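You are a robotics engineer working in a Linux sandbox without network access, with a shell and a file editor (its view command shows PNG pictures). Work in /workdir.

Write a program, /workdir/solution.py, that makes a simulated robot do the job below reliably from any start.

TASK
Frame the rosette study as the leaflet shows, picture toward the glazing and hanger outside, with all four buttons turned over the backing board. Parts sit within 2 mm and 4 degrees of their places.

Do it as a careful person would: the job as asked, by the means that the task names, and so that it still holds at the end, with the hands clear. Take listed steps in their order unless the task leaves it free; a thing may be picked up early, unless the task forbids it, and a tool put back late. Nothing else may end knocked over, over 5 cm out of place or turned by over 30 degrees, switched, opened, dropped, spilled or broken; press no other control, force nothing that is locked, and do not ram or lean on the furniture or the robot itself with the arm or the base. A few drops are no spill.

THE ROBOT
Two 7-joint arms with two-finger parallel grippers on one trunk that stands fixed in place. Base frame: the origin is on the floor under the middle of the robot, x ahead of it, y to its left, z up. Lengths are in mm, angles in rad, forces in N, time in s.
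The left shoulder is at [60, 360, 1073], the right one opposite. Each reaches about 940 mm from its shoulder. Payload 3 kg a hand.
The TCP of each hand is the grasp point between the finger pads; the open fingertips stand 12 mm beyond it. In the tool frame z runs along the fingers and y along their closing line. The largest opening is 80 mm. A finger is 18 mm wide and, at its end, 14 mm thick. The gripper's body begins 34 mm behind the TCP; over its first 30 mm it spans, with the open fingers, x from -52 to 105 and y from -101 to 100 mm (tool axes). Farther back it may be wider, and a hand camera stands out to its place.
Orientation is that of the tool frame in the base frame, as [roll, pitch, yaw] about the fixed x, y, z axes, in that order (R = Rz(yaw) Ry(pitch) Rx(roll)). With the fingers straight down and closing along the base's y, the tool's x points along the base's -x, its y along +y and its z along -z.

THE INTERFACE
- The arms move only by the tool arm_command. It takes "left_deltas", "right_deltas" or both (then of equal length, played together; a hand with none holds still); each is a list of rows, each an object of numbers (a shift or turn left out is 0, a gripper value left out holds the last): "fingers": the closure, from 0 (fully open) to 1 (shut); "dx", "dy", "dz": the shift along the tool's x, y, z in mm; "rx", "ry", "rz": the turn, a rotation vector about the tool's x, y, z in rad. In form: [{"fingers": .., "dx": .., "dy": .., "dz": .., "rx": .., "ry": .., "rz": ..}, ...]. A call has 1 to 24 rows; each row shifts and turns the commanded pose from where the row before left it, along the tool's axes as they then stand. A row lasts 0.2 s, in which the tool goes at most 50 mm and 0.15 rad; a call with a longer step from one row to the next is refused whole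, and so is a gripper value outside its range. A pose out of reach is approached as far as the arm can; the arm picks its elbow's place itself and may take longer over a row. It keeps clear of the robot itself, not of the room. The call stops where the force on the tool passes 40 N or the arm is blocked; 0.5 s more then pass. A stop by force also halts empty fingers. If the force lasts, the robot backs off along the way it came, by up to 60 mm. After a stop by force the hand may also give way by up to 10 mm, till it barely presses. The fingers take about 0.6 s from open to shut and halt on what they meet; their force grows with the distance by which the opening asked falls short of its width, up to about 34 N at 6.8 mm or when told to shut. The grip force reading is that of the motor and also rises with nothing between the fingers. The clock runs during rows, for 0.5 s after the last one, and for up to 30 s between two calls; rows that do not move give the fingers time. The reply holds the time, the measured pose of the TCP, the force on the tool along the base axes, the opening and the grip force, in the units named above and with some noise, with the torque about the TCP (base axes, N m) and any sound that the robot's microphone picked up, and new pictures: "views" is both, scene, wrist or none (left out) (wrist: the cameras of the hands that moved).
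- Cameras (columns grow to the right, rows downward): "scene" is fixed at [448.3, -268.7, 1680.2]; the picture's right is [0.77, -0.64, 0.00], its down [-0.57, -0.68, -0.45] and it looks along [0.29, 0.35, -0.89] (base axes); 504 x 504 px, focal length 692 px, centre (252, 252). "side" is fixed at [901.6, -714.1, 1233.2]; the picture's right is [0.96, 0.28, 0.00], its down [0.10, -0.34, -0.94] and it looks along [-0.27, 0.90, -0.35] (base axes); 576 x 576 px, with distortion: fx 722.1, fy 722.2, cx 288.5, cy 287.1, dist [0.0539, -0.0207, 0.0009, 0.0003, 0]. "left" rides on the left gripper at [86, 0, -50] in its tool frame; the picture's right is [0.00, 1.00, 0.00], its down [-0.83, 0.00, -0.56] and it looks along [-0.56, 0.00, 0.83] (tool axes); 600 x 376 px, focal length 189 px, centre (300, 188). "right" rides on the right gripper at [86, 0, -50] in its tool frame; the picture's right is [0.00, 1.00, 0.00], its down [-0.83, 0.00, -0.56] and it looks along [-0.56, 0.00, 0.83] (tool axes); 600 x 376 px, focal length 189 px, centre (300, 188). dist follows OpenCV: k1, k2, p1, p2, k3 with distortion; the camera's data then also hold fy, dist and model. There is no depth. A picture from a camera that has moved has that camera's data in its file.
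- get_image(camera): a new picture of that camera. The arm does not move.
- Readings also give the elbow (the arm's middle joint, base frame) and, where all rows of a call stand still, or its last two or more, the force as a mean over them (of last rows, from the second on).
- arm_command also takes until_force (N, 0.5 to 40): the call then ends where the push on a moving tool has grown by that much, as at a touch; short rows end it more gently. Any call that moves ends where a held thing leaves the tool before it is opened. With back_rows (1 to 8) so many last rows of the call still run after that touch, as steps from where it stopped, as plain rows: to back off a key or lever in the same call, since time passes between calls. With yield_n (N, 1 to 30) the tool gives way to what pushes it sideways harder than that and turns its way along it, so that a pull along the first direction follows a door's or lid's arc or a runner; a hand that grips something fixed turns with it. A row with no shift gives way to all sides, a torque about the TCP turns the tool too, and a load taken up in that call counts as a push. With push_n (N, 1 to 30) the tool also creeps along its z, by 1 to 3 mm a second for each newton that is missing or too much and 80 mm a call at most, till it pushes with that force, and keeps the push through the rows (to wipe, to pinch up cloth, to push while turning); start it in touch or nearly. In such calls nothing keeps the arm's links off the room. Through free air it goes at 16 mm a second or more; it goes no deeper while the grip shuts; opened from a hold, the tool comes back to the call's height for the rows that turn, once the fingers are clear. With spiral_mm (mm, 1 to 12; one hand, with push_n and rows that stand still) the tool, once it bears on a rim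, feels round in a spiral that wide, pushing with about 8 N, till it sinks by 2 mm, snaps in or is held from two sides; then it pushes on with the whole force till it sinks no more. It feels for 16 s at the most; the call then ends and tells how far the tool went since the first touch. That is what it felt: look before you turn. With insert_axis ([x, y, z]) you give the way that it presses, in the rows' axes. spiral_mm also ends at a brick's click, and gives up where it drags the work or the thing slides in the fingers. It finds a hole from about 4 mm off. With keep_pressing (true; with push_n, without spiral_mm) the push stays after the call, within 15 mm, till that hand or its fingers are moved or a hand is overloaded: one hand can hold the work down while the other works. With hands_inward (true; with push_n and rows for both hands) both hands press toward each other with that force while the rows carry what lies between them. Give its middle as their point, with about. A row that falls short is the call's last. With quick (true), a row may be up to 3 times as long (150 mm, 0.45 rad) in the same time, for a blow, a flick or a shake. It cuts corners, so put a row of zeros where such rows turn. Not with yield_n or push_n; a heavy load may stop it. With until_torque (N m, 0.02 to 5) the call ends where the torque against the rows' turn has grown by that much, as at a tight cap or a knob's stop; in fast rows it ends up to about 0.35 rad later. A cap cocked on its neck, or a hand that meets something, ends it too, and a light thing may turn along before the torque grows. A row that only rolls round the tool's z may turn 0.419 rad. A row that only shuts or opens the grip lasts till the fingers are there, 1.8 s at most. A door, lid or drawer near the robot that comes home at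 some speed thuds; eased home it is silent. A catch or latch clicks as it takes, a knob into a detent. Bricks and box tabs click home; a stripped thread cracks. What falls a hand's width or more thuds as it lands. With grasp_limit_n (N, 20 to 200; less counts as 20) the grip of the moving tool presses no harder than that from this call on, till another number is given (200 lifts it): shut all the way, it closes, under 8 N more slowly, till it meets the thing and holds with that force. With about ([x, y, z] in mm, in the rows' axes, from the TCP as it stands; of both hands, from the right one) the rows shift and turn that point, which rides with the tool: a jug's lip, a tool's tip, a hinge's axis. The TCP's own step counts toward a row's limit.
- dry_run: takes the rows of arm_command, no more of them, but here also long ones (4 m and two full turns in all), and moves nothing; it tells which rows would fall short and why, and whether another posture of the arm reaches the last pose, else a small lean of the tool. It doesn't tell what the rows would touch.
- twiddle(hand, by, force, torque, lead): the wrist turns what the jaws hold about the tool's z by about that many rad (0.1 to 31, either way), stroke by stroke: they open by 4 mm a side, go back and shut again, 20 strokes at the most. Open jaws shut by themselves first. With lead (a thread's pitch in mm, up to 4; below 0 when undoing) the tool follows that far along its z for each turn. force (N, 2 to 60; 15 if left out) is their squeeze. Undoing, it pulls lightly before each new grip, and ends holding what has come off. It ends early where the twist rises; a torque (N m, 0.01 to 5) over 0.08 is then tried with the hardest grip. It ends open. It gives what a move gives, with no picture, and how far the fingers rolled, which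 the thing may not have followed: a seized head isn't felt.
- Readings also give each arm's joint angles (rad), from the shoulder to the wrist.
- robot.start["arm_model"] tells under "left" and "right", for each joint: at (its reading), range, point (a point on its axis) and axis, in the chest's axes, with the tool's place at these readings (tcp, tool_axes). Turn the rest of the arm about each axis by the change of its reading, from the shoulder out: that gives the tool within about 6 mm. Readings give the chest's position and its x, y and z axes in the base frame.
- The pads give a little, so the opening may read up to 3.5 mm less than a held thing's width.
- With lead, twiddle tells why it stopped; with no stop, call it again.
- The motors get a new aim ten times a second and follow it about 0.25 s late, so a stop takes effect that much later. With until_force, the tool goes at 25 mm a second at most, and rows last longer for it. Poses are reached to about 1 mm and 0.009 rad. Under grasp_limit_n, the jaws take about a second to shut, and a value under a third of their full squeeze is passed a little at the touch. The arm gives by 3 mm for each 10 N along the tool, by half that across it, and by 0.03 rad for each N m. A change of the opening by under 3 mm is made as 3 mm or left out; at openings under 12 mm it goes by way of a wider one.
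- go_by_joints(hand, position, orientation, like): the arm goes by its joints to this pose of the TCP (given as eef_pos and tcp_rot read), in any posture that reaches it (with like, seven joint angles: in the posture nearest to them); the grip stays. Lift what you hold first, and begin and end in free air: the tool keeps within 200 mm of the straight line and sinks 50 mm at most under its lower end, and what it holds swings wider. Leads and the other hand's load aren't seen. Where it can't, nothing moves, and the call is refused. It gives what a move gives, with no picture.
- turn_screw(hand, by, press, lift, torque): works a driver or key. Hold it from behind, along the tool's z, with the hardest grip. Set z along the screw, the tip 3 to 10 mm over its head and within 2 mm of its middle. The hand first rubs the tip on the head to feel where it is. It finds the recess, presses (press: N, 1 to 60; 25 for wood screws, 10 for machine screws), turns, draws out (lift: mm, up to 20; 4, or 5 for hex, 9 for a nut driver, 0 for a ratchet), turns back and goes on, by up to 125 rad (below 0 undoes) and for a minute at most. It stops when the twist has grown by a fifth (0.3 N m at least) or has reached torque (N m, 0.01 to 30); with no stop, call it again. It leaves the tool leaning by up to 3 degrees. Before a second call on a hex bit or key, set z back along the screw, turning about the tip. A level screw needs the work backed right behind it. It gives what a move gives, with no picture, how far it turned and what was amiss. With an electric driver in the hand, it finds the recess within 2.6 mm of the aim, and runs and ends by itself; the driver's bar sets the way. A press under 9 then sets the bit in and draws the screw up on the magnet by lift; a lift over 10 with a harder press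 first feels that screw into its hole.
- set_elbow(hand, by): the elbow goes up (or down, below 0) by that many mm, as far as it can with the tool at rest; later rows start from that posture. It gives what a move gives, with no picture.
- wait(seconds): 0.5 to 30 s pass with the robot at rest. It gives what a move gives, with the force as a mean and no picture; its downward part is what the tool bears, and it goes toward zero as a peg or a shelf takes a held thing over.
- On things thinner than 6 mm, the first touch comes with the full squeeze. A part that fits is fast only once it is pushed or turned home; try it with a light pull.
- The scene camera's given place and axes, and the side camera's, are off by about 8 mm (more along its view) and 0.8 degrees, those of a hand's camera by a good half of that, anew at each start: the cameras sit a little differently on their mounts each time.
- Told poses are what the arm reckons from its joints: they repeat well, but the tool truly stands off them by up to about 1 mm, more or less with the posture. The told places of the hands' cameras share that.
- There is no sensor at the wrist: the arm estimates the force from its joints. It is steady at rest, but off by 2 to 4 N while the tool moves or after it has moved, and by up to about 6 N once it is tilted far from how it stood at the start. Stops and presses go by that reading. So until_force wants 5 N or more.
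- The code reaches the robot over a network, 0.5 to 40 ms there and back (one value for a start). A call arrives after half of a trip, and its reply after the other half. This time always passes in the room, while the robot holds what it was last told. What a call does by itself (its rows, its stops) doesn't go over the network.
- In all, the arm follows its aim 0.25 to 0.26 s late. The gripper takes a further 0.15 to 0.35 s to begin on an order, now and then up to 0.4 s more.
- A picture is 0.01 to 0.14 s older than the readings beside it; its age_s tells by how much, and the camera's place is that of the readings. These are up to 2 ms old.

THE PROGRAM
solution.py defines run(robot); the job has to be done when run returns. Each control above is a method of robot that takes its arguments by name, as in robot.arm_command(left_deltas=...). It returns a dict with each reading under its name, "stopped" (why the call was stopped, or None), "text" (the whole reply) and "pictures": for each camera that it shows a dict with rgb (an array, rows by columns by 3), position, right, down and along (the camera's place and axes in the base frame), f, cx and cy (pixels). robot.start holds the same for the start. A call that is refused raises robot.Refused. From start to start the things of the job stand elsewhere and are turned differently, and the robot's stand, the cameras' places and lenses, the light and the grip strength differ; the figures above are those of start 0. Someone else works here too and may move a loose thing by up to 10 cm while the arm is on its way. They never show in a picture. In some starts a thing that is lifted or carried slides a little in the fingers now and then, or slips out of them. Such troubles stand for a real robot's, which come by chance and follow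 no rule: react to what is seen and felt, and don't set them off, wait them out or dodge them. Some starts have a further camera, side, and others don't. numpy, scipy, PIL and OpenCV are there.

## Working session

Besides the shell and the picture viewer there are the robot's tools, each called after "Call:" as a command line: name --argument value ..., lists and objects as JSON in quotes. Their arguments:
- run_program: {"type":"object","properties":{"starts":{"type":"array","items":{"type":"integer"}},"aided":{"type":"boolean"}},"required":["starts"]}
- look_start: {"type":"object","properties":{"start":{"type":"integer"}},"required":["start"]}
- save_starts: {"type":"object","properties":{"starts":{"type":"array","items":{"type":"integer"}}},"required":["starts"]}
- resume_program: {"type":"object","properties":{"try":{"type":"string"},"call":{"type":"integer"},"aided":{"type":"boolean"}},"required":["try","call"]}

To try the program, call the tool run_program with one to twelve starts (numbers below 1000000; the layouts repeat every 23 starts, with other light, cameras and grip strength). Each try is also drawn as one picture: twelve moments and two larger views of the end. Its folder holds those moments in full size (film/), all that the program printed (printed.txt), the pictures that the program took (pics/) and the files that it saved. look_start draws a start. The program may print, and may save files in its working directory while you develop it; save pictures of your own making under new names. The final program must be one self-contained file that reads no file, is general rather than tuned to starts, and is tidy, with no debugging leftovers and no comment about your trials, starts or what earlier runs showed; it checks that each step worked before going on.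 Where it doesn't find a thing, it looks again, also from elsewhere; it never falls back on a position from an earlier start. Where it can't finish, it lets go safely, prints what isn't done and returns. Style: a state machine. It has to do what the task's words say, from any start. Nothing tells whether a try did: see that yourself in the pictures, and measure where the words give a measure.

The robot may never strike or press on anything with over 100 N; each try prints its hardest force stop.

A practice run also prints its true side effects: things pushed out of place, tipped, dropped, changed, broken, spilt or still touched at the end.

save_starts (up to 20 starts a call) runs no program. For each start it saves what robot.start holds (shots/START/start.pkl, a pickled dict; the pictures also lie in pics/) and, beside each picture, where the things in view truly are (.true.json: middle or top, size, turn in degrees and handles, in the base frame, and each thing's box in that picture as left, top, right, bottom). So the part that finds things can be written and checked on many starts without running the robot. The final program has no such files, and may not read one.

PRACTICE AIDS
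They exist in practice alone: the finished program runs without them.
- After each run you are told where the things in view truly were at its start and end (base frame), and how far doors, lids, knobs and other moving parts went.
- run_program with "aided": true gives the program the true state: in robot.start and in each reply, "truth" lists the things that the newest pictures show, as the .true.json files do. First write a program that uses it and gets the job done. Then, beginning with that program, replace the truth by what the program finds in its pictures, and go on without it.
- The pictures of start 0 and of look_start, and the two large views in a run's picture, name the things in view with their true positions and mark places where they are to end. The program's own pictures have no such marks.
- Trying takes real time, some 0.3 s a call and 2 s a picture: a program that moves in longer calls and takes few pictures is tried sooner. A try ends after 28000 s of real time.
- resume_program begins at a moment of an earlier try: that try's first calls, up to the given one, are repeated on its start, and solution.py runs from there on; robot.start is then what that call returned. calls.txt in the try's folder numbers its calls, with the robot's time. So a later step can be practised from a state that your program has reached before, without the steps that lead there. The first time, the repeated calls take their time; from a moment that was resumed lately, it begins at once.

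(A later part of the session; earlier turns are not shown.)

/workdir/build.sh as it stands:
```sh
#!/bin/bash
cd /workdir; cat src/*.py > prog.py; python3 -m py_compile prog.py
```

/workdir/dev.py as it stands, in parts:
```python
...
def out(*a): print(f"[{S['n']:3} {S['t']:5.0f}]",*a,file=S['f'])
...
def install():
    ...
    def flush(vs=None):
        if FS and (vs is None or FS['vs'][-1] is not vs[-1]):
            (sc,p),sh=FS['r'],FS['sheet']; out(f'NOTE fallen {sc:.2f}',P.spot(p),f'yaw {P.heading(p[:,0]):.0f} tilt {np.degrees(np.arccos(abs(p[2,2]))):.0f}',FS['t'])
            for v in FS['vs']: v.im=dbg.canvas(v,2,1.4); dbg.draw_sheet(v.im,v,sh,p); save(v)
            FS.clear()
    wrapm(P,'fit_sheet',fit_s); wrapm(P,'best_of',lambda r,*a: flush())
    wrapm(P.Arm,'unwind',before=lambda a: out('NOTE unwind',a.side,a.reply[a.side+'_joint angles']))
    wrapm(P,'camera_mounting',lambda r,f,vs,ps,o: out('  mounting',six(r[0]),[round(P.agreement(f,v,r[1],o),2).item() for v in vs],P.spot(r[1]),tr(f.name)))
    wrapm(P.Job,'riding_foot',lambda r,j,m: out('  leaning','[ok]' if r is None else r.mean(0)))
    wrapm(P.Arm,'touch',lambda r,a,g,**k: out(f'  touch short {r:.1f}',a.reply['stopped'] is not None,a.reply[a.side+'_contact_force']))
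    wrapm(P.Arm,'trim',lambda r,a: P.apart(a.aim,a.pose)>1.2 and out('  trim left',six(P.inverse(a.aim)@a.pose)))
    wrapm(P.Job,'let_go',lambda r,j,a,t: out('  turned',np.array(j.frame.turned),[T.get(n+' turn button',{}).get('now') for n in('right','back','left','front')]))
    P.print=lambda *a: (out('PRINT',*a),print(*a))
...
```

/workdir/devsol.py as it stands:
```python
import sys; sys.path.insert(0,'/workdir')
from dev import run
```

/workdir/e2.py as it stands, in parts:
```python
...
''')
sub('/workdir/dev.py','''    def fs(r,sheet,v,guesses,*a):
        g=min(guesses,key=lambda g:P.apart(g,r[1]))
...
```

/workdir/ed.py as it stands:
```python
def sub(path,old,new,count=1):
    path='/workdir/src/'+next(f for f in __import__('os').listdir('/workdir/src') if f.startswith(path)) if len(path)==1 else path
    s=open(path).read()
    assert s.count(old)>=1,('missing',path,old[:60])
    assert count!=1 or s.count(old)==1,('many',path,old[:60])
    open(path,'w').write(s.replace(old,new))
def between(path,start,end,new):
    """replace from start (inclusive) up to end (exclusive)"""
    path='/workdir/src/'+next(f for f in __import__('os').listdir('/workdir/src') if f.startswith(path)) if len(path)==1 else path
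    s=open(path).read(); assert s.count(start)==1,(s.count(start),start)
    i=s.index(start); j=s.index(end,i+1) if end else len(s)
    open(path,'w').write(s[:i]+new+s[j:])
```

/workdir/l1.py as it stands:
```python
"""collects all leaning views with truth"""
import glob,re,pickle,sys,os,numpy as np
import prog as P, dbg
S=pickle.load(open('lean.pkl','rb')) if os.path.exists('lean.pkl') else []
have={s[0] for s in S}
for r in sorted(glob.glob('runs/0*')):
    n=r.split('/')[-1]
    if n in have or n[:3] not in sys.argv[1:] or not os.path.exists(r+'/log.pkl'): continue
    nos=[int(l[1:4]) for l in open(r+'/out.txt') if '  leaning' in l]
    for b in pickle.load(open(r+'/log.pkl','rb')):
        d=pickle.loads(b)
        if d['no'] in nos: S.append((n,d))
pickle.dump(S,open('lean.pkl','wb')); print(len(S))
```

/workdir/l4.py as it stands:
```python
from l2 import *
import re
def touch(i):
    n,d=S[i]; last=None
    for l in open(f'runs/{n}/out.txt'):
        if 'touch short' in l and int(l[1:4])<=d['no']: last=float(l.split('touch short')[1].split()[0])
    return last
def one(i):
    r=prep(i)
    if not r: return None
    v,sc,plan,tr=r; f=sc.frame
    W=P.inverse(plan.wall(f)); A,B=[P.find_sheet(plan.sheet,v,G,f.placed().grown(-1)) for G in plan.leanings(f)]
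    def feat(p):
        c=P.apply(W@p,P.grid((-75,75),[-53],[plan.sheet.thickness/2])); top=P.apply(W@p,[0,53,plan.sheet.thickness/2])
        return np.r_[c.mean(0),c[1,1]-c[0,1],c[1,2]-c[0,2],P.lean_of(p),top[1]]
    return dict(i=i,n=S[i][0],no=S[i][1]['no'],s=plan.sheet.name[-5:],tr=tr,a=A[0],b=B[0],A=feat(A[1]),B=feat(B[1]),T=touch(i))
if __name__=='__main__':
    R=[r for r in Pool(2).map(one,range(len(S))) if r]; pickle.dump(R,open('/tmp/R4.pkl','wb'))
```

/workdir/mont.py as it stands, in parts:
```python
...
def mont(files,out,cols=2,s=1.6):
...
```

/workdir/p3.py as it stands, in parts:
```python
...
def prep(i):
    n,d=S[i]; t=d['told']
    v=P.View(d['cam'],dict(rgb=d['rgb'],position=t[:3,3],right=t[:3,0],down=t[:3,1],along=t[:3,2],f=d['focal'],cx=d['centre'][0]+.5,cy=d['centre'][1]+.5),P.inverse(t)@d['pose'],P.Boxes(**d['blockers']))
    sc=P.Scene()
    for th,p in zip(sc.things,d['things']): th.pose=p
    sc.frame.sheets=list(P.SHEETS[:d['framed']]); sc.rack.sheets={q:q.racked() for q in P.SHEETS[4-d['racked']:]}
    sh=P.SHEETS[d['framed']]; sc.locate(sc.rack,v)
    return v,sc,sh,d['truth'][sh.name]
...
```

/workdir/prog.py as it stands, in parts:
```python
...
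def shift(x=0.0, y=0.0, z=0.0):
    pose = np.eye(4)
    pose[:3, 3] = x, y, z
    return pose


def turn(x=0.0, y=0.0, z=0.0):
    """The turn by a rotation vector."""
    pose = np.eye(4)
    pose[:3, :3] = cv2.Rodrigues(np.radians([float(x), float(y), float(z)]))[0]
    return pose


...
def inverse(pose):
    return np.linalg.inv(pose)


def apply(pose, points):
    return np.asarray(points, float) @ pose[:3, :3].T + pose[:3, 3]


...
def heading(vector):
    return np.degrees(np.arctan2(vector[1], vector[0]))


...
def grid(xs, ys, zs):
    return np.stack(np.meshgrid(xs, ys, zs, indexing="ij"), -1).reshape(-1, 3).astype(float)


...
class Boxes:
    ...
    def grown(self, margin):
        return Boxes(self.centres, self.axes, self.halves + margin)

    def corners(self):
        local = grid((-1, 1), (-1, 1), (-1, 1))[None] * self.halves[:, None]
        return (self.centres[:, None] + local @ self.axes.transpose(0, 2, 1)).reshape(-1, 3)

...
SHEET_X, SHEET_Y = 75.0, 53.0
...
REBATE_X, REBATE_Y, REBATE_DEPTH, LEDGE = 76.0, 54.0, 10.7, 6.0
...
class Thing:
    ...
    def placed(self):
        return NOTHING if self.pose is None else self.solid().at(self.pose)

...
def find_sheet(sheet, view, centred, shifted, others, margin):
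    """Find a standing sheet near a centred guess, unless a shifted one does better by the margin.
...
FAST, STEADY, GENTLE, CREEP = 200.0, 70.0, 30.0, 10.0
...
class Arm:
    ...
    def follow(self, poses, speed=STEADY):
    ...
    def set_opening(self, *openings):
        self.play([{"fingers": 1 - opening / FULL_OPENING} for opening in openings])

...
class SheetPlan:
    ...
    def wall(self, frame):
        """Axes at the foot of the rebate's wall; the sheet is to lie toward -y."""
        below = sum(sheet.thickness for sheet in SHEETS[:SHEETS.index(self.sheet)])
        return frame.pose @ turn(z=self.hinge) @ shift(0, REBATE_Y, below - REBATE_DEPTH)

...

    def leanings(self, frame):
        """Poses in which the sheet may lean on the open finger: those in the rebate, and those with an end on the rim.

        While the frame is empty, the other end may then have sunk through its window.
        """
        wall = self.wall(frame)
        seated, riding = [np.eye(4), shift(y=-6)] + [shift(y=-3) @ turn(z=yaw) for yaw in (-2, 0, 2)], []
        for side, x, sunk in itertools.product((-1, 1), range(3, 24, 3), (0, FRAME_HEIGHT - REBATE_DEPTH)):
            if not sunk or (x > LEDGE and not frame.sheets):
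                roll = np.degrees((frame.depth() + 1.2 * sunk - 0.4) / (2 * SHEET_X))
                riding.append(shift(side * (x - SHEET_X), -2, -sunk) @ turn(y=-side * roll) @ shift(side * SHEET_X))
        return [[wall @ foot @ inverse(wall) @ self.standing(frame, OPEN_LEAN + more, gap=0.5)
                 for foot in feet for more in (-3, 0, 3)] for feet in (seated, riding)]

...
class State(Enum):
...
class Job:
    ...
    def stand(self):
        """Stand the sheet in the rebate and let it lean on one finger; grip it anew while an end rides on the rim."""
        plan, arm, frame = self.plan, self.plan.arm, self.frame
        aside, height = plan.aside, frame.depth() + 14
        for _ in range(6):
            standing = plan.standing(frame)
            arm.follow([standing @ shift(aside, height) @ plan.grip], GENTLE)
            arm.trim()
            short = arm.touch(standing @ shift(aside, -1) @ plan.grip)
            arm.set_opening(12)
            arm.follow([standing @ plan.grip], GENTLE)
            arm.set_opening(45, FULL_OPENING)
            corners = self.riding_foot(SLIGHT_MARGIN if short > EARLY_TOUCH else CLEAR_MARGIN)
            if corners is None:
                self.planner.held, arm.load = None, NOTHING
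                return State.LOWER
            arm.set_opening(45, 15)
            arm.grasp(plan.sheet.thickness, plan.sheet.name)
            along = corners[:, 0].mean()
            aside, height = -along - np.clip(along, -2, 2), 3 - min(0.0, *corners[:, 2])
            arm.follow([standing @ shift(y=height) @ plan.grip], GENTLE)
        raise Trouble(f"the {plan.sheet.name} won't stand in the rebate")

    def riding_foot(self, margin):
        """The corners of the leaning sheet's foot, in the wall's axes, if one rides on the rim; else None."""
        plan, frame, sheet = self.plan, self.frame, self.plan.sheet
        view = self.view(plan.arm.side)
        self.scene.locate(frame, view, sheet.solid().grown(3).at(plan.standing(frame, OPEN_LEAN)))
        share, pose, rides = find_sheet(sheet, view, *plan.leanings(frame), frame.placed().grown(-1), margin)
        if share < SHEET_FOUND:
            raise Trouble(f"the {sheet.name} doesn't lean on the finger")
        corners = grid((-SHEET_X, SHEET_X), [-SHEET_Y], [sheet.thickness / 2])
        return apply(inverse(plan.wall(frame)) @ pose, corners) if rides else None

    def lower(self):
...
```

```bash
cd /workdir && cp prog.py solution.py; for s in 2018 2020; do grep -v "dry_run\|Not done" runs/037_start$s/out.txt | awk '/mounting/{p=1} p{print}' | cut -c1-180; done; python3 - <<'E'
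import cv2,mont,glob,re
ims=[cv2.resize(cv2.convertScaleAbs(cv2.imread(f),alpha=1.6),None,fx=2,fy=2,interpolation=cv2.INTER_CUBIC) for f in ('runs/036_start2018/pics/047_left.png','runs/036_start2018/pics/056_left.png','runs/036_start2020/pics/049_right.png','runs/036_start2020/pics/058_right.png')]
mont.mont(ims,'v/a.jpg',2,0.8)
E
```

```text
[ 18    27]   mounting [-1.   1.  -1.9 -0.1  0.2 -0.2] [0.88, 0.89, 0.91, 0.86] [565.7 182.1 778. ] true [566.0, 183.0, 769.0] yaw 99.0 tilt 0 z [760.0, 778.0]
[ 18    27]   survey framing rack False 
[ 18    27] PICK glazing pane left u-42 g-15 h180
[ 22    37]   see  rack 0.80 moved 5.0 err [-0.2 -1.4  0.   0.1]
[ 22    37]   sheet 0.81 at [755.7 -63.4 820.9] true [757.0, -63.0, 821.0] yaw -52.0 tilt 93 z [768.0, 874.0] margin 0.00
[ 25    43]   trim left [-0.1  0.4  1.   0.3  0.3  0. ]
[ 27    46] CARRY 
[ 30    49]   see frame 0.86 moved 0.6 err [-0.6  0.8  0.  -0.2]
[ 30    49] STAND 
[ 33    53]   trim left [-0.1 -0.6 -0.2 -0.4  0.3 -0.1]
[ 34    57]   touch short 1.0 True [0.8, -1.5, 2.6]
[ 38    60]   see frame 0.87 moved 0.7 err [ 0.1  0.5  0.  -0.1]
[ 38    60]   sheet 0.79 at [581.9 186.1 807.5] true [583.0, 186.0, 807.0] yaw -82.0 tilt 47 z [767.0, 846.0] margin -0.15
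[ 38    60]   leaning [ok]
[ 38    60] LOWER 
[ 41    68] PRESS 
[ 45    70]   see frame 0.85 moved 2.8 err [-1.5  0.7  0.   0.4]
[ 47    75]   touch short 3.5 True [-1.1, -1.2, 1.4]
[ 50    81]   touch short 3.4 True [-0.1, 0.0, 1.4]
[ 52    84] FINISH 
[ 53    85] real 143s cpu 22s
[ 18    30]   mounting [-4.1 -2.9 -2.  -0.2  0.1  0.2] [0.88, 0.91, 0.86, 0.82] [ 441.8 -305.4  778. ] true [442.0, -304.0, 769.0] yaw -94.0 tilt 0 z [760.0, 778.0]
[ 18    30]   survey framing rack False 
[ 18    30] PICK glazing pane right u-42 g0 h0
[ 23    44]   see  rack 0.78 moved 6.1 err [ 1.2 -0.3 -0.  -0.3]
[ 23    44]   sheet 0.70 at [ 381.  -645.3  820.9] true [381.0, -644.0, 821.0] yaw -73.0 tilt 93 z [768.0, 874.0] margin -0.01
[ 28    52] CARRY 
[ 32    60]   see frame 0.87 moved 0.7 err [ 1.5  0.5 -0.   0.2]
[ 32    60] STAND 
[ 35    64]   trim left [-0.6 -0.3 -0.3 -0.4 -0.2 -0.2]
[ 36    67]   touch short 11.0 True [0.4, 1.6, -0.3]
[ 40    71]   see frame 0.90 moved 0.8 err [ 1.9  0.2 -0.   0.1]
[ 40    71]   sheet 0.68 at [ 428.7 -306.5  808.1] true [428.0, -303.0, 808.0] yaw 85.0 tilt 50 z [767.0, 849.0] margin -0.17
[ 40    71]   leaning [ok]
[ 40    71] LOWER 
[ 43    79] PRESS 
[ 47    81]   see frame 0.81 moved 5.5 err [ 0.7 -0.1  0.  -0.5]
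[ 49    86]   touch short 12.5 True [-1.2, -1.1, 2.4]
[ 50    87]   touch short 12.3 True [-1.5, -0.2, 3.4]
[ 51    88]   touch short 12.2 True [-1.8, -0.9, 3.6]
[ 52    89] PRINT press: the glazing pane doesn't lie flat
[ 52    89] RECOVER 
[ 53    91] SEEK 
[ 58    96] NOTE fallen 0.85 [ 442.4 -305.4  774.7] yaw 85 tilt 6 true [443.0, -304.0, 774.0] yaw 85.0 tilt 6 z [767.0, 781.0]
[ 63   102] NOTE fallen 0.91 [ 442.6 -305.3  774.3] yaw 84 tilt 6 true [443.0, -304.0, 774.0] yaw 85.0 tilt 6 z [767.0, 781.0]
[ 63   102]   see frame 0.84 moved 0.2 err [ 0.6 -0.2 -0.  -0.5]
[ 63   102] SLIDE right yaw90 by [ 0.3 -5.4  5.4  5.8 -0.1 -1.1]
[ 68   113]   touch short 9.1 True [1.4, -0.2, 1.6]
[ 70   116] SEEK 
[ 76   124] NOTE fallen 0.86 [ 437.5 -305.1  770.1] yaw 85 tilt 1 true [437.0, -304.0, 768.0] yaw 86.0 tilt 0 z [767.0, 769.0]
[ 81   130] NOTE fallen 0.92 [ 437.4 -305.   770.3] yaw 85 tilt 1 true [437.0, -304.0, 768.0] yaw 86.0 tilt 0 z [767.0, 769.0]
[ 81   130]   see frame 0.89 moved 0.3 err [ 0.7 -0.3 -0.  -0.5]
[ 81   130] PRESS 
[ 85   135]   see frame 0.90 moved 0.2 err [ 0.7 -0.1  0.  -0.5]
[ 87   139]   touch short 3.1 True [0.4, 0.7, 0.0]
[ 90   145]   touch short 3.1 True [0.6, 0.5, 0.5]
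[ 92   148] FINISH 
[ 93   149] real 224s cpu 32s
```

View /workdir/v/a.jpg

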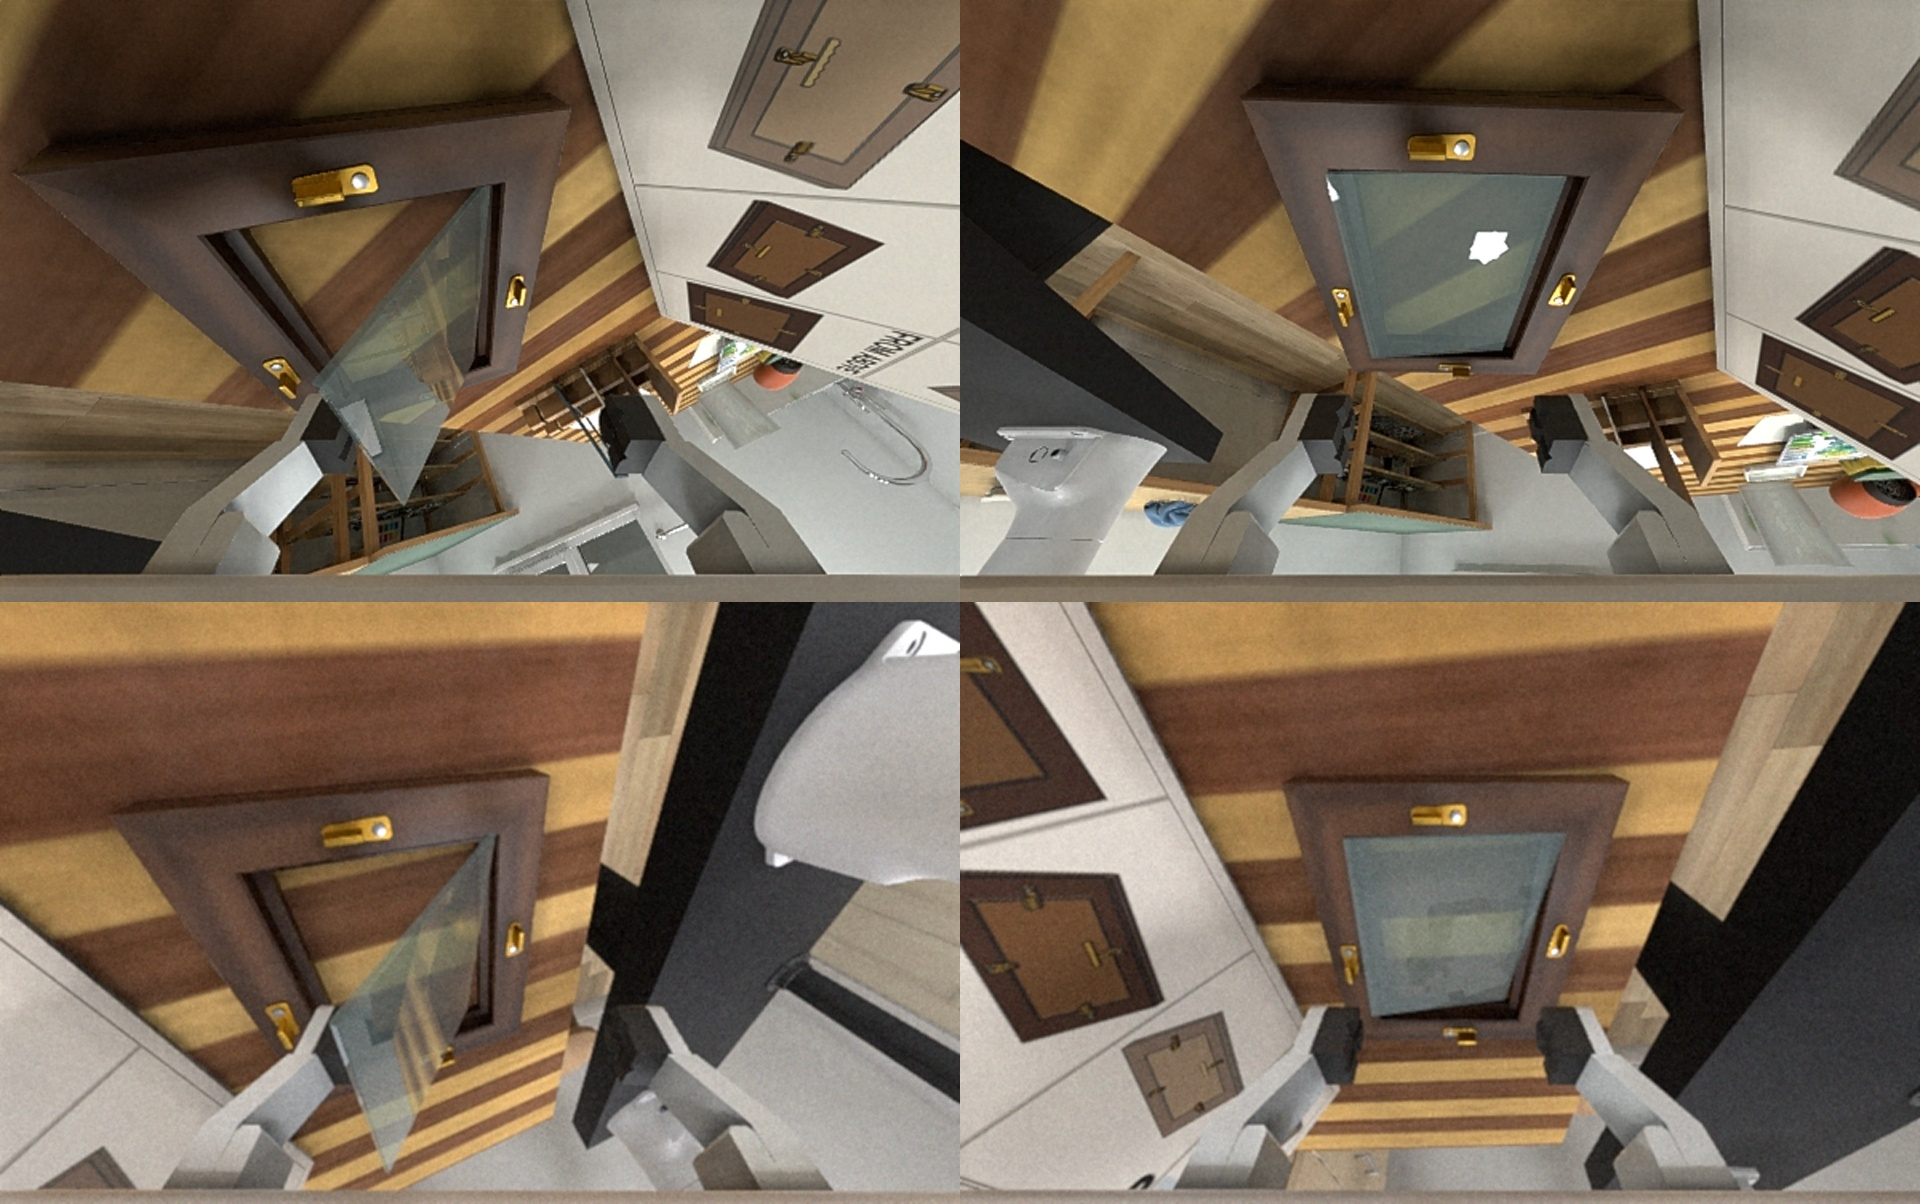

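```bash
cd /workdir && python3 l1.py 037 && cat > l6.py <<'E'
from l4 import *
def one(i):
    if S[i][1]['framed']: return None
    r=prep(i)
    if not r: return None
    v,sc,plan,tr=r; f=sc.frame
    s,p,rides=P.find_sheet(plan.sheet,v,*plan.leanings(f),f.placed().grown(-1),.05)
    c=P.apply(P.inverse(plan.wall(f))@p,P.grid((-75,75),[-53],[1]))
    L=[l for l in open(f'runs/{S[i][0]}/out.txt') if l[0]=='[' and int(l[1:4])>S[i][1]['no']]
    mv=next((l.split('moved')[1].split()[0] for l in L if 'see frame' in l),''); t=next((l.split('short')[1].split()[0] for l in L if 'touch short' in l),'')
    return c[:,1].min(),f"{S[i][0]} T{touch(i)} y {c[:,1]} rides {rides} then moved {mv} P{t}"
if __name__=='__main__':
    R=sorted(r for r in Pool(2).map(one,range(len(S))) if r)
    for r in R[:16]: print(r[1])
    print([r[1].split('moved')[1].split()[0] for r in R[16:]])
E
python3 l6.py
```

```text
270
033_start1004 T12.3 y [ -5.  -17.9] rides False then moved 15.0 P0.7
026_start13 T9.6 y [ -5.1 -13.1] rides False then moved 13.6 P0.7
035_start1043 T11.1 y [ -3.6 -12.4] rides False then moved 3.8 P3.5
035_start1045 T11.2 y [ -3.2 -10.1] rides False then moved 3.1 P3.1
029_start16 T0.7 y [-9.9 -3.2] rides False then moved 4.3 P12.7
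034_start1018 T11.6 y [-5.8 -9.1] rides False then moved 4.4 P2.9
033_start1004 T0.7 y [-2.9 -8.2] rides False then moved 2.2 P3.3
037_start2020 T11.0 y [-5.6 -7.7] rides False then moved 5.5 P12.5
033_start1010 T0.8 y [-4.4 -6.4] rides False then moved 2.9 P3.3
015_start8 T0.6 y [-1.8 -3.5] rides False then moved 4.0 P9.9
033_start1009 T1.5 y [-2.2 -3. ] rides False then moved 2.7 P3.0
033_start1006 T0.3 y [-1.9 -2.9] rides False then moved 2.7 P3.5
033_start1007 T0.0 y [-1.3 -2.9] rides False then moved 2.9 P3.0
037_start2018 T1.0 y [-1.5 -2.8] rides False then moved 2.8 P3.5
034_start1020 T0.3 y [-1.5 -2.8] rides False then moved 2.1 P3.9
033_start1011 T1.0 y [-1.7 -2.7] rides False then moved 1.8 P3.7
['2.4', '2.0', '1.7', '3.6', '4.6', '2.6', '3.4', '3.7', '2.2', '2.6', '2.1', '4.4', '2.6', '3.0', '3.1', '3.0', '3.4', '3.7', '3.3', '4.1', '3.0', '4.4', '3.0', '2.3', '4.0', '3.7', '3.3', '2.8', '3.9', '3.4', '4.1', '4.4', '3.8', '3.4', '3.8', '3.4', '4.6', '4.1', '3.4', '3.4', '2.3', '2.9', '3.4']
```

```bash
cd /workdir && cat > e3.py <<'E'
from ed import *
sub('f','''    def leanings(self, frame):''','''    def askew(self, frame, corners):
        """Its standing pose, but as far from the wall and as askew as these corners of its foot."""
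        wall = self.wall(frame)
        foot = shift(y=corners[:, 1].mean()) @ turn(z=heading(corners[1] - corners[0]))
        return wall @ foot @ inverse(wall) @ self.standing(frame, gap=-self.sheet.thickness)

    def leanings(self, frame):''')
sub('g','''grip it anew while an end rides on the rim."""''','''grip it anew while its foot is astray."""''')
sub('g','corners = self.riding_foot(','corners = self.stray_foot(')
sub('g','''                return State.LOWER
            arm.set_opening(45, 15)
''','''                return State.LOWER
            standing = plan.askew(frame, corners)
            arm.follow([standing @ plan.grip], GENTLE)
            arm.set_opening(45, 15)
''')
sub('g','''    def riding_foot(self, margin):
        """The corners of the leaning sheet's foot, in the wall's axes, if one rides on the rim; else None."""''','''    def stray_foot(self, margin):
        """The corners of the leaning sheet's foot, in the wall's axes, if one is on the rim or off the ledge."""''')
sub('g','''        corners = grid((-SHEET_X, SHEET_X), [-SHEET_Y], [sheet.thickness / 2])
        return apply(inverse(plan.wall(frame)) @ pose, corners) if rides else None
''','''        corners = apply(inverse(plan.wall(frame)) @ pose, grid((-SHEET_X, SHEET_X), [-SHEET_Y], [sheet.thickness / 2]))
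        off_ledge = not frame.sheets and corners[:, 1].min() < 1 - LEDGE
        return corners if rides or off_ledge else None
''')
sub('/workdir/dev.py',"'riding_foot',lambda r,j,m: out('  leaning','[ok]' if r is None else r.mean(0))","'stray_foot',lambda r,j,m: out('  leaning','[ok]' if r is None else np.r_[r[:,0].mean(),r[:,1],r[:,2].mean()])")
E
python3 e3.py && ./build.sh && awk 'length>120{print FILENAME":"FNR": "$0}' src/*.py; sed -n '/def stand(self)/,/def lower(self)/p' prog.py; cp devsol.py solution.py
```

```text
    def stand(self):
        """Stand the sheet in the rebate and let it lean on one finger; grip it anew while its foot is astray."""
        plan, arm, frame = self.plan, self.plan.arm, self.frame
        aside, height = plan.aside, frame.depth() + 14
        for _ in range(6):
            standing = plan.standing(frame)
            arm.follow([standing @ shift(aside, height) @ plan.grip], GENTLE)
            arm.trim()
            short = arm.touch(standing @ shift(aside, -1) @ plan.grip)
            arm.set_opening(12)
            arm.follow([standing @ plan.grip], GENTLE)
            arm.set_opening(45, FULL_OPENING)
            corners = self.stray_foot(SLIGHT_MARGIN if short > EARLY_TOUCH else CLEAR_MARGIN)
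            if corners is None:
                self.planner.held, arm.load = None, NOTHING
                return State.LOWER
            standing = plan.askew(frame, corners)
            arm.follow([standing @ plan.grip], GENTLE)
            arm.set_opening(45, 15)
            arm.grasp(plan.sheet.thickness, plan.sheet.name)
            along = corners[:, 0].mean()
            aside, height = -along - np.clip(along, -2, 2), 3 - min(0.0, *corners[:, 2])
            arm.follow([standing @ shift(y=height) @ plan.grip], GENTLE)
        raise Trouble(f"the {plan.sheet.name} won't stand in the rebate")

    def stray_foot(self, margin):
        """The corners of the leaning sheet's foot, in the wall's axes, if one is on the rim or off the ledge."""
        plan, frame, sheet = self.plan, self.frame, self.plan.sheet
        view = self.view(plan.arm.side)
        self.scene.locate(frame, view, sheet.solid().grown(3).at(plan.standing(frame, OPEN_LEAN)))
        share, pose, rides = find_sheet(sheet, view, *plan.leanings(frame), frame.placed().grown(-1), margin)
        if share < SHEET_FOUND:
            raise Trouble(f"the {sheet.name} doesn't lean on the finger")
        corners = apply(inverse(plan.wall(frame)) @ pose, grid((-SHEET_X, SHEET_X), [-SHEET_Y], [sheet.thickness / 2]))
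        off_ledge = not frame.sheets and corners[:, 1].min() < 1 - LEDGE
        return corners if rides or off_ledge else None

    def lower(self):
```

Call:
run_program --starts '[2020,1042,1043,1045,1036,1004]' --aided true

```text
start 2020: the program ran to its end; ended at 369 s after 236 calls; force stops 0; side effects: none; picture: runs/038_start2020/film.png
truly, at the start (base frame, mm): picture frame middle [442.0, -304.0, 769.0], turned -94.0 degrees; glazing pane middle [381.0, -644.0, 821.0], turned -73.0 degrees; window mount middle [417.0, -633.0, 821.0], turned -73.0 degrees; rosette study middle [450.0, -623.0, 821.0], turned -73.0 degrees; backing board middle [486.0, -613.0, 821.0], turned -73.0 degrees; left turn button middle [438.0, -216.0, 782.0], turned to 0.0 degrees (shut 0.0, open 90.0); right turn button middle [447.0, -393.0, 782.0], turned to 0.0 degrees (shut 0.0, open 90.0); front turn button middle [376.0, -310.0, 782.0], turned to 0.0 degrees (shut 0.0, open 90.0); framing rack middle [438.0, -627.0, 797.0], turned -73.0 degrees; back turn button middle [508.0, -299.0, 782.0], turned to 0.0 degrees (shut 0.0, open 90.0); framing leaflet middle [665.0, -305.0, 893.0], turned -90.0 degrees
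truly, at the end (base frame, mm): picture frame middle [440.0, -312.0, 769.0], turned -94.0 degrees; glazing pane middle [439.0, -311.0, 768.0], turned 86.0 degrees; window mount middle [440.0, -311.0, 771.0], turned 87.0 degrees; rosette study middle [441.0, -312.0, 773.0], turned 86.0 degrees; backing board middle [441.0, -312.0, 777.0], turned 86.0 degrees; front turn button middle [384.0, -308.0, 782.0], turned to 89.6 degrees (shut 0.0, open 90.0); back turn button middle [496.0, -316.0, 782.0], turned to 89.7 degrees (shut 0.0, open 90.0); left turn button middle [445.0, -234.0, 782.0], turned to 89.0 degrees (shut 0.0, open 90.0); right turn button middle [434.0, -390.0, 782.0], turned to 90.1 degrees (shut 0.0, open 90.0); framing leaflet middle [665.0, -305.0, 893.0], turned -90.0 degrees; brush drawer middle [496.0, -260.0, 648.0], slid to 0.0 (shut 0.0, open 300.0); framing rack middle [439.0, -627.0, 797.0], turned -72.0 degrees
truly, parts that move: left turn button turns from 0 (shut) to 90 (open) degrees: 0 at the start, 0 to 90.6 on the way, 89 at the end; right turn button turns from 0 (shut) to 90 (open) degrees: 0 at the start, 0 to 90.1 on the way, 90.1 at the end; front turn button turns from 0 (shut) to 90 (open) degrees: 0 at the start, 0 to 89.6 on the way, 89.6 at the end; back turn button turns from 0 (shut) to 90 (open) degrees: 0 at the start, 0 to 89.7 on the way, 89.7 at the end; brush drawer slides from 0 (shut) to 300 (open) mm: 0 at the start, 0 to 0 on the way, 0 at the end; mixing flap turns from 0 (shut) to 180 (open) degrees: 180 at the start, 180 to 180 on the way, 180 at the end

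start 1042: the program ran to its end; ended at 392 s after 264 calls; force stops 0; side effects: none; picture: runs/038_start1042/film.png
truly, at the start (base frame, mm): picture frame middle [583.0, 93.0, 769.0], turned 147.0 degrees; glazing pane middle [749.0, -147.0, 821.0], turned -47.0 degrees; window mount middle [776.0, -122.0, 821.0], turned -47.0 degrees; rosette study middle [801.0, -98.0, 821.0], turned -47.0 degrees; backing board middle [828.0, -73.0, 821.0], turned -47.0 degrees; right turn button middle [504.0, 133.0, 782.0], turned to 0.0 degrees (shut 0.0, open 90.0); front turn button middle [611.0, 154.0, 782.0], turned to 0.0 degrees (shut 0.0, open 90.0); back turn button middle [556.0, 32.0, 782.0], turned to 0.0 degrees (shut 0.0, open 90.0); left turn button middle [663.0, 54.0, 782.0], turned to 0.0 degrees (shut 0.0, open 90.0); framing leaflet middle [756.0, 255.0, 893.0], turned -45.0 degrees; brush drawer middle [605.0, 167.0, 648.0], slid to 0.0 (shut 0.0, open 300.0); framing rack middle [792.0, -106.0, 797.0], turned -47.0 degrees
truly, at the end (base frame, mm): picture frame middle [577.0, 82.0, 769.0], turned 147.0 degrees; glazing pane middle [578.0, 83.0, 768.0], turned -33.0 degrees; window mount middle [577.0, 81.0, 771.0], turned -33.0 degrees; rosette study middle [577.0, 81.0, 773.0], turned -33.0 degrees; backing board middle [577.0, 81.0, 777.0], turned -33.0 degrees; front turn button middle [608.0, 129.0, 782.0], turned to 90.2 degrees (shut 0.0, open 90.0); back turn button middle [546.0, 36.0, 782.0], turned to 90.1 degrees (shut 0.0, open 90.0); right turn button middle [512.0, 125.0, 782.0], turned to 90.5 degrees (shut 0.0, open 90.0); left turn button middle [642.0, 40.0, 782.0], turned to 89.6 degrees (shut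 0.0, open 90.0); framing leaflet middle [756.0, 255.0, 893.0], turned -45.0 degrees; brush drawer middle [605.0, 167.0, 648.0], slid to 0.0 (shut 0.0, open 300.0); framing rack middle [794.0, -104.0, 797.0], turned -47.0 degrees
truly, parts that move: right turn button turns from 0 (shut) to 90 (open) degrees: 0 at the start, 0 to 90.5 on the way, 90.5 at the end; front turn button turns from 0 (shut) to 90 (open) degrees: 0 at the start, 0 to 90.2 on the way, 90.2 at the end; back turn button turns from 0 (shut) to 90 (open) degrees: 0 at the start, 0 to 90.3 on the way, 90.1 at the end; left turn button turns from 0 (shut) to 90 (open) degrees: 0 at the start, 0 to 89.6 on the way, 89.6 at the end; brush drawer slides from 0 (shut) to 300 (open) mm: 0 at the start, 0 to 0 on the way, 0 at the end

start 1043: the program ran to its end; ended at 382 s after 241 calls; force stops 0; side effects: none; picture: runs/038_start1043/film.png
truly, at the start (base frame, mm): picture frame middle [586.0, 79.0, 769.0], turned 34.0 degrees; glazing pane middle [713.0, -113.0, 821.0], turned -26.0 degrees; window mount middle [729.0, -79.0, 821.0], turned -26.0 degrees; rosette study middle [744.0, -48.0, 821.0], turned -26.0 degrees; backing board middle [760.0, -15.0, 821.0], turned -26.0 degrees; framing leaflet middle [724.0, 287.0, 893.0], turned -44.0 degrees; back turn button middle [541.0, 129.0, 782.0], turned to 0.0 degrees (shut 0.0, open 90.0); right turn button middle [653.0, 136.0, 782.0], turned to 0.0 degrees (shut 0.0, open 90.0); left turn button middle [518.0, 22.0, 782.0], turned to 0.0 degrees (shut 0.0, open 90.0); front turn button middle [630.0, 30.0, 782.0], turned to 0.0 degrees (shut 0.0, open 90.0); framing rack middle [738.0, -60.0, 797.0],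 turned -26.0 degrees; brush drawer middle [570.0, 202.0, 648.0], slid to 0.0 (shut 0.0, open 300.0)
truly, at the end (base frame, mm): picture frame middle [585.0, 79.0, 769.0], turned 33.0 degrees; glazing pane middle [585.0, 80.0, 768.0], turned 33.0 degrees; window mount middle [585.0, 79.0, 771.0], turned 33.0 degrees; rosette study middle [585.0, 79.0, 773.0], turned 33.0 degrees; backing board middle [585.0, 79.0, 777.0], turned 33.0 degrees; front turn button middle [615.0, 32.0, 782.0], turned to 90.3 degrees (shut 0.0, open 90.0); back turn button middle [554.0, 126.0, 782.0], turned to 89.0 degrees (shut 0.0, open 90.0); left turn button middle [519.0, 36.0, 782.0], turned to 90.1 degrees (shut 0.0, open 90.0); right turn button middle [650.0, 122.0, 782.0], turned to 88.8 degrees (shut 0.0, open 90.0); framing leaflet middle [724.0, 287.0, 893.0], turned -44.0 degrees; framing rack middle [739.0, -60.0, 797.0], turned -25.0 degrees
truly, parts that move: back turn button turns from 0 (shut) to 90 (open) degrees: 0 at the start, 0 to 89 on the way, 89 at the end; right turn button turns from 0 (shut) to 90 (open) degrees: 0 at the start, 0 to 88.8 on the way, 88.8 at the end; left turn button turns from 0 (shut) to 90 (open) degrees: 0 at the start, 0 to 90.1 on the way, 90.1 at the end; front turn button turns from 0 (shut) to 90 (open) degrees: 0 at the start, 0 to 90.3 on the way, 90.3 at the end; brush drawer slides from 0 (shut) to 300 (open) mm: 0 at the start, 0 to 0 on the way, 0 at the end

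start 1045: the program ran to its end; ended at 453 s after 305 calls; force stops 0; side effects: none; picture: runs/038_start1045/film.png
truly, at the start (base frame, mm): picture frame middle [487.0, -285.0, 769.0], turned -99.0 degrees; glazing pane middle [428.0, -594.0, 821.0], turned -84.0 degrees; window mount middle [465.0, -590.0, 821.0], turned -84.0 degrees; rosette study middle [499.0, -586.0, 821.0], turned -84.0 degrees; backing board middle [536.0, -582.0, 821.0], turned -84.0 degrees; left turn button middle [491.0, -196.0, 782.0], turned to 0.0 degrees (shut 0.0, open 90.0); front turn button middle [421.0, -284.0, 782.0], turned to 0.0 degrees (shut 0.0, open 90.0); back turn button middle [554.0, -285.0, 782.0], turned to 0.0 degrees (shut 0.0, open 90.0); framing leaflet middle [714.0, -261.0, 893.0], turned -91.0 degrees; right turn button middle [483.0, -373.0, 782.0], turned to 0.0 degrees (shut 0.0, open 90.0); framing rack middle [487.0, -587.0, 797.0], turned -84.0 degrees; brush drawer middle [546.0, -210.0, 648.0], slid to 0.0 (shut 0.0, open 300.0)
truly, at the end (base frame, mm): picture frame middle [459.0, -290.0, 769.0], turned -97.0 degrees; glazing pane middle [459.0, -289.0, 768.0], turned 83.0 degrees; window mount middle [460.0, -290.0, 771.0], turned 82.0 degrees; rosette study middle [459.0, -290.0, 773.0], turned 83.0 degrees; backing board middle [460.0, -289.0, 777.0], turned 82.0 degrees; back turn button middle [515.0, -297.0, 782.0], turned to 89.3 degrees (shut 0.0, open 90.0); front turn button middle [404.0, -282.0, 782.0], turned to 91.1 degrees (shut 0.0, open 90.0); right turn button middle [449.0, -367.0, 782.0], turned to 90.4 degrees (shut 0.0, open 90.0); left turn button middle [470.0, -212.0, 782.0], turned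 to 90.3 degrees (shut 0.0, open 90.0); framing leaflet middle [714.0, -261.0, 893.0], turned -91.0 degrees; brush drawer middle [546.0, -210.0, 648.0], slid to 0.0 (shut 0.0, open 300.0); framing rack middle [491.0, -586.0, 797.0], turned -83.0 degrees
truly, parts that move: left turn button turns from 0 (shut) to 90 (open) degrees: 0 at the start, 0 to 90.3 on the way, 90.3 at the end; front turn button turns from 0 (shut) to 90 (open) degrees: 0 at the start, 0 to 91.1 on the way, 91.1 at the end; back turn button turns from 0 (shut) to 90 (open) degrees: 0 at the start, 0 to 89.3 on the way, 89.3 at the end; right turn button turns from 0 (shut) to 90 (open) degrees: 0 at the start, 0 to 90.5 on the way, 90.4 at the end; brush drawer slides from 0 (shut) to 300 (open) mm: 0 at the start, 0 to 0 on the way, 0 at the end; mixing flap turns from 0 (shut) to 180 (open) degrees: 180 at the start, 180 to 180 on the way, 180 at the end
pick: stopped in row 4 (right hand): the held thing left the tool; the commanded pose is now the measured one

start 1036: the program ran to its end; ended at 347 s after 244 calls; force stops 0; side effects: none; picture: runs/038_start1036/film.png
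truly, at the start (base frame, mm): picture frame middle [595.0, 159.0, 769.0], turned -38.0 degrees; glazing pane middle [720.0, -40.0, 821.0], turned -45.0 degrees; window mount middle [747.0, -14.0, 821.0], turned -45.0 degrees; rosette study middle [771.0, 11.0, 821.0], turned -45.0 degrees; backing board middle [797.0, 37.0, 821.0], turned -45.0 degrees; framing leaflet middle [721.0, 360.0, 893.0], turned -45.0 degrees; left turn button middle [520.0, 205.0, 782.0], turned to 0.0 degrees (shut 0.0, open 90.0); back turn button middle [628.0, 217.0, 782.0], turned to 0.0 degrees (shut 0.0, open 90.0); front turn button middle [563.0, 101.0, 782.0], turned to 0.0 degrees (shut 0.0, open 90.0); right turn button middle [671.0, 112.0, 782.0], turned to 0.0 degrees (shut 0.0, open 90.0); framing rack middle [762.0, 2.0, 797.0], turned -45.0 degrees; brush drawer middle [570.0, 273.0, 648.0], slid to 0.0 (shut 0.0, open 300.0)
truly, at the end (base frame, mm): picture frame middle [600.0, 175.0, 769.0], turned -36.0 degrees; glazing pane middle [601.0, 176.0, 768.0], turned -36.0 degrees; window mount middle [601.0, 175.0, 771.0], turned -36.0 degrees; rosette study middle [601.0, 175.0, 773.0], turned -36.0 degrees; backing board middle [601.0, 175.0, 777.0], turned -36.0 degrees; front turn button middle [568.0, 130.0, 782.0], turned to 89.9 degrees (shut 0.0, open 90.0); back turn button middle [633.0, 221.0, 782.0], turned to 87.9 degrees (shut 0.0, open 90.0); left turn button middle [537.0, 221.0, 782.0], turned to 89.8 degrees (shut 0.0, open 90.0); right turn button middle [664.0, 130.0, 782.0], turned to 89.1 degrees (shut 0.0, open 90.0); framing leaflet middle [721.0, 360.0, 893.0], turned -45.0 degrees; framing rack middle [763.0, 3.0, 797.0], turned -45.0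 degrees; brush drawer middle [570.0, 273.0, 648.0], slid to 0.0 (shut 0.0, open 300.0); flower painting middle [999.0, 193.0, 761.0], its own corners [[885.0, 196.0, 762.0], [1012.0, 84.0, 763.0], [1110.0, 191.0, 762.0], [990.0, 304.0, 762.0]], 100% lying open
truly, parts that move: left turn button turns from 0 (shut) to 90 (open) degrees: 0 at the start, 0 to 89.8 on the way, 89.8 at the end; back turn button turns from 0 (shut) to 90 (open) degrees: 0 at the start, 0 to 87.9 on the way, 87.9 at the end; front turn button turns from 0 (shut) to 90 (open) degrees: 0 at the start, 0 to 90.4 on the way, 89.9 at the end; right turn button turns from 0 (shut) to 90 (open) degrees: 0 at the start, 0 to 89.1 on the way, 89.1 at the end; brush drawer slides from 0 (shut) to 300 (open) mm: 0 at the start, 0 to 0 on the way, 0 at the end; mixing flap turns from 0 (shut) to 180 (open) degrees: 180 at the start, 180 to 180 on the way, 180 at the end

start 1004: the program ran to its end; ended at 408 s after 282 calls; force stops 0; side effects: none; picture: runs/038_start1004/film.png
truly, at the start (base frame, mm): picture frame middle [570.0, 173.0, 769.0], turned 34.0 degrees; glazing pane middle [735.0, -60.0, 821.0], turned -75.0 degrees; window mount middle [771.0, -50.0, 821.0], turned -75.0 degrees; rosette study middle [804.0, -41.0, 821.0], turned -75.0 degrees; backing board middle [840.0, -32.0, 821.0], turned -75.0 degrees; back turn button middle [525.0, 222.0, 782.0], turned to 0.0 degrees (shut 0.0, open 90.0); right turn button middle [637.0, 230.0, 782.0], turned to 0.0 degrees (shut 0.0, open 90.0); front turn button middle [616.0, 124.0, 782.0], turned to 0.0 degrees (shut 0.0, open 90.0); left turn button middle [503.0, 115.0, 782.0], turned to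 0.0 degrees (shut 0.0, open 90.0); framing leaflet middle [756.0, 325.0, 893.0], turned -45.0 degrees; brush drawer middle [605.0, 238.0, 648.0], slid to 0.0 (shut 0.0, open 300.0); framing rack middle [792.0, -45.0, 797.0], turned -75.0 degrees
truly, at the end (base frame, mm): picture frame middle [563.0, 171.0, 769.0], turned 36.0 degrees; glazing pane middle [563.0, 171.0, 768.0], turned 36.0 degrees; window mount middle [564.0, 171.0, 771.0], turned 36.0 degrees; rosette study middle [564.0, 170.0, 773.0], turned 36.0 degrees; backing board middle [564.0, 170.0, 777.0], turned 36.0 degrees; front turn button middle [596.0, 126.0, 782.0], turned to 89.8 degrees (shut 0.0, open 90.0); back turn button middle [530.0, 217.0, 782.0], turned to 89.9 degrees (shut 0.0, open 90.0); left turn button middle [500.0, 125.0, 782.0], turned to 89.2 degrees (shut 0.0, open 90.0); right turn button middle [626.0, 217.0, 782.0], turned to 88.1 degrees (shut 0.0, open 90.0); framing leaflet middle [756.0, 325.0, 893.0], turned -45.0 degrees; brush drawer middle [605.0, 238.0, 648.0], slid to 0.0 (shut 0.0, open 300.0); framing rack middle [793.0, -45.0, 797.0], turned -75.0 degrees
truly, parts that move: back turn button turns from 0 (shut) to 90 (open) degrees: 0 at the start, 0 to 89.9 on the way, 89.9 at the end; right turn button turns from 0 (shut) to 90 (open) degrees: 0 at the start, 0 to 88.1 on the way, 88.1 at the end; front turn button turns from 0 (shut) to 90 (open) degrees: 0 at the start, 0 to 89.8 on the way, 89.8 at the end; left turn button turns from 0 (shut) to 90 (open) degrees: 0 at the start, 0 to 89.2 on the way, 89.2 at the end; brush drawer slides from 0 (shut) to 300 (open) mm: 0 at the start, 0 to 0 on the way, 0 at the end; mixing flap turns from 0 (shut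) to 180 (open) degrees: 180 at the start, 180 to 180 on the way, 180 at the end
```

```bash
cd /workdir && cp prog.py solution.py && rm -rf src_v7 && cp -r src src_v7; python3 sm.py 038 | grep -v "DRAG\|unwind\|real" | cut -c1-150
```

```text
038_start1004: [-0.2 2. 4. 0.2 -0.1 -0.3]
  #18 pane l u-42 g-15 h0 T1.3 L-1.,-4.2,-6.1,-0. T2.1 Lok P3.1 P3.3
  #64 mount l u-42 g-15 h0 T8.9 Lok P3.4 P3.2
  #110 study l u-42 g-15 h0 T1.0 Lok P3.8 P3.4
  #144 board l u-42 g-15 h0 T5.4 L-4.2,1.2,-4.4,2.2 T0.9 Lok P3.6 P3.5 lB3 lB2 lB1
038_start1036: [-2.3 -1.6 1. -0.3 0.4 -0.1]
  #18 pane l u-42 g0 h180 T0.6 Lok P3.2 P3.2
  #51 mount l u-42 g0 h180 T8.2 Lok P3.2 P3.4
  #85 study l u-42 g0 h180 T1.2 Lok P3.6 P3.6
  #119 board l u-42 g0 h180 T1.9 Lok P3.1 P3.3 lB0 lB0 lB1
038_start1042: [-3.7 3.6 6.6 0.1 0.2 0.3]
  #18 pane r u-42 g0 h180 <rack moved 33.1 #23>
  #23 pane r u-42 g0 h180 T0.3 Lok P3.4 P3.1
  #57 mount r u-42 g0 h180 T1.1 Lok P3.3 P3.2
  #91 study r u-42 g-15 h180 T1.1 Lok P3.8 P3.6
  #137 board r u-42 g0 h180 T1.5 Lok P3.2 P3.3 rB0 rB1 rB2 [-2.4 -0.2 -2.3 -0.1 0.4 -0.3]
038_start1043: [ 2.4 0.5 5.3 -0.3 -0.4 0.1]
  #30 pane r u-42 g0 h0 T-0.0 Lok P3.4 P3.4
  #62 mount r u-42 g0 h0 T0.6 Lok P3.5 P3.7
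  #96 study r u-42 g-15 h0 T1.6 Lok P3.8 P3.8
  #130 board r u-42 g-15 h0 T1.2 Lok P3.4 P3.7 rB1 rB2
038_start1045: [ 0.6 -2.2 2.5 -0.4 0.3 -0.1]
  #18 pane r u-42 g0 h0 T6.7 L7.2,-2.2,-4.9,5.5 T1.4 L0.7,-3.4,-7.6,0.2 T2.0 Lok P3.5 P3.6
  #78 mount r u-42 g0 h0 T9.9 L7.,-1.8,-7.3,4.3 T0.6 Lok P3.5 P3.3
  #125 study r u-42 g0 h0 T1.9 L6.6,-1.3,-5.,3.2 T3.7 Lok P3.6 P3.7
  #172 board r u-42 g0 h0
  #181 ! arm_command stopped in row 4 (right hand): the held thing left the tool; the commanded pose is now the measured one
  #181 PRINT pick: stopped in row 4 (right hand): the held thing left the tool; the commanded pose is now the measured one
  #188 NOTE fallen 0.85 [ 537.5 -573.3  821.3] yaw -83 tilt 87 true [538.0, -574.0, 821.0] yaw -83.0 tilt 94 z [768.0, 874.0]
  #193 NOTE fallen 0.89 [ 537.5 -573.3  821. ] yaw -83 tilt 87 true [538.0, -574.0, 821.0] yaw -83.0 tilt 94 z [768.0, 874.0]
  #193 board r u-42 g15 h0 T2.0 L4.9,-2.1,-4.4,2. T0.8 Lok P3.8 P3.8 rB0 rB2 rB1
038_start2020: [-3.8 -2.4 -1.9 -0.1 0. 0.1]
  #18 pane r u-42 g0 h0 T0.4 Lok P2.7 P2.9
  #54 mount r u-42 g0 h0 T10.4 Lok P2.8 P3.0
  #88 study r u-42 g0 h0 T1.1 Lok P3.3 P3.1
  #123 board r u-42 g0 h0 T1.5 Lok P3.0 P3.0 rB0 rB2 rB1
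```

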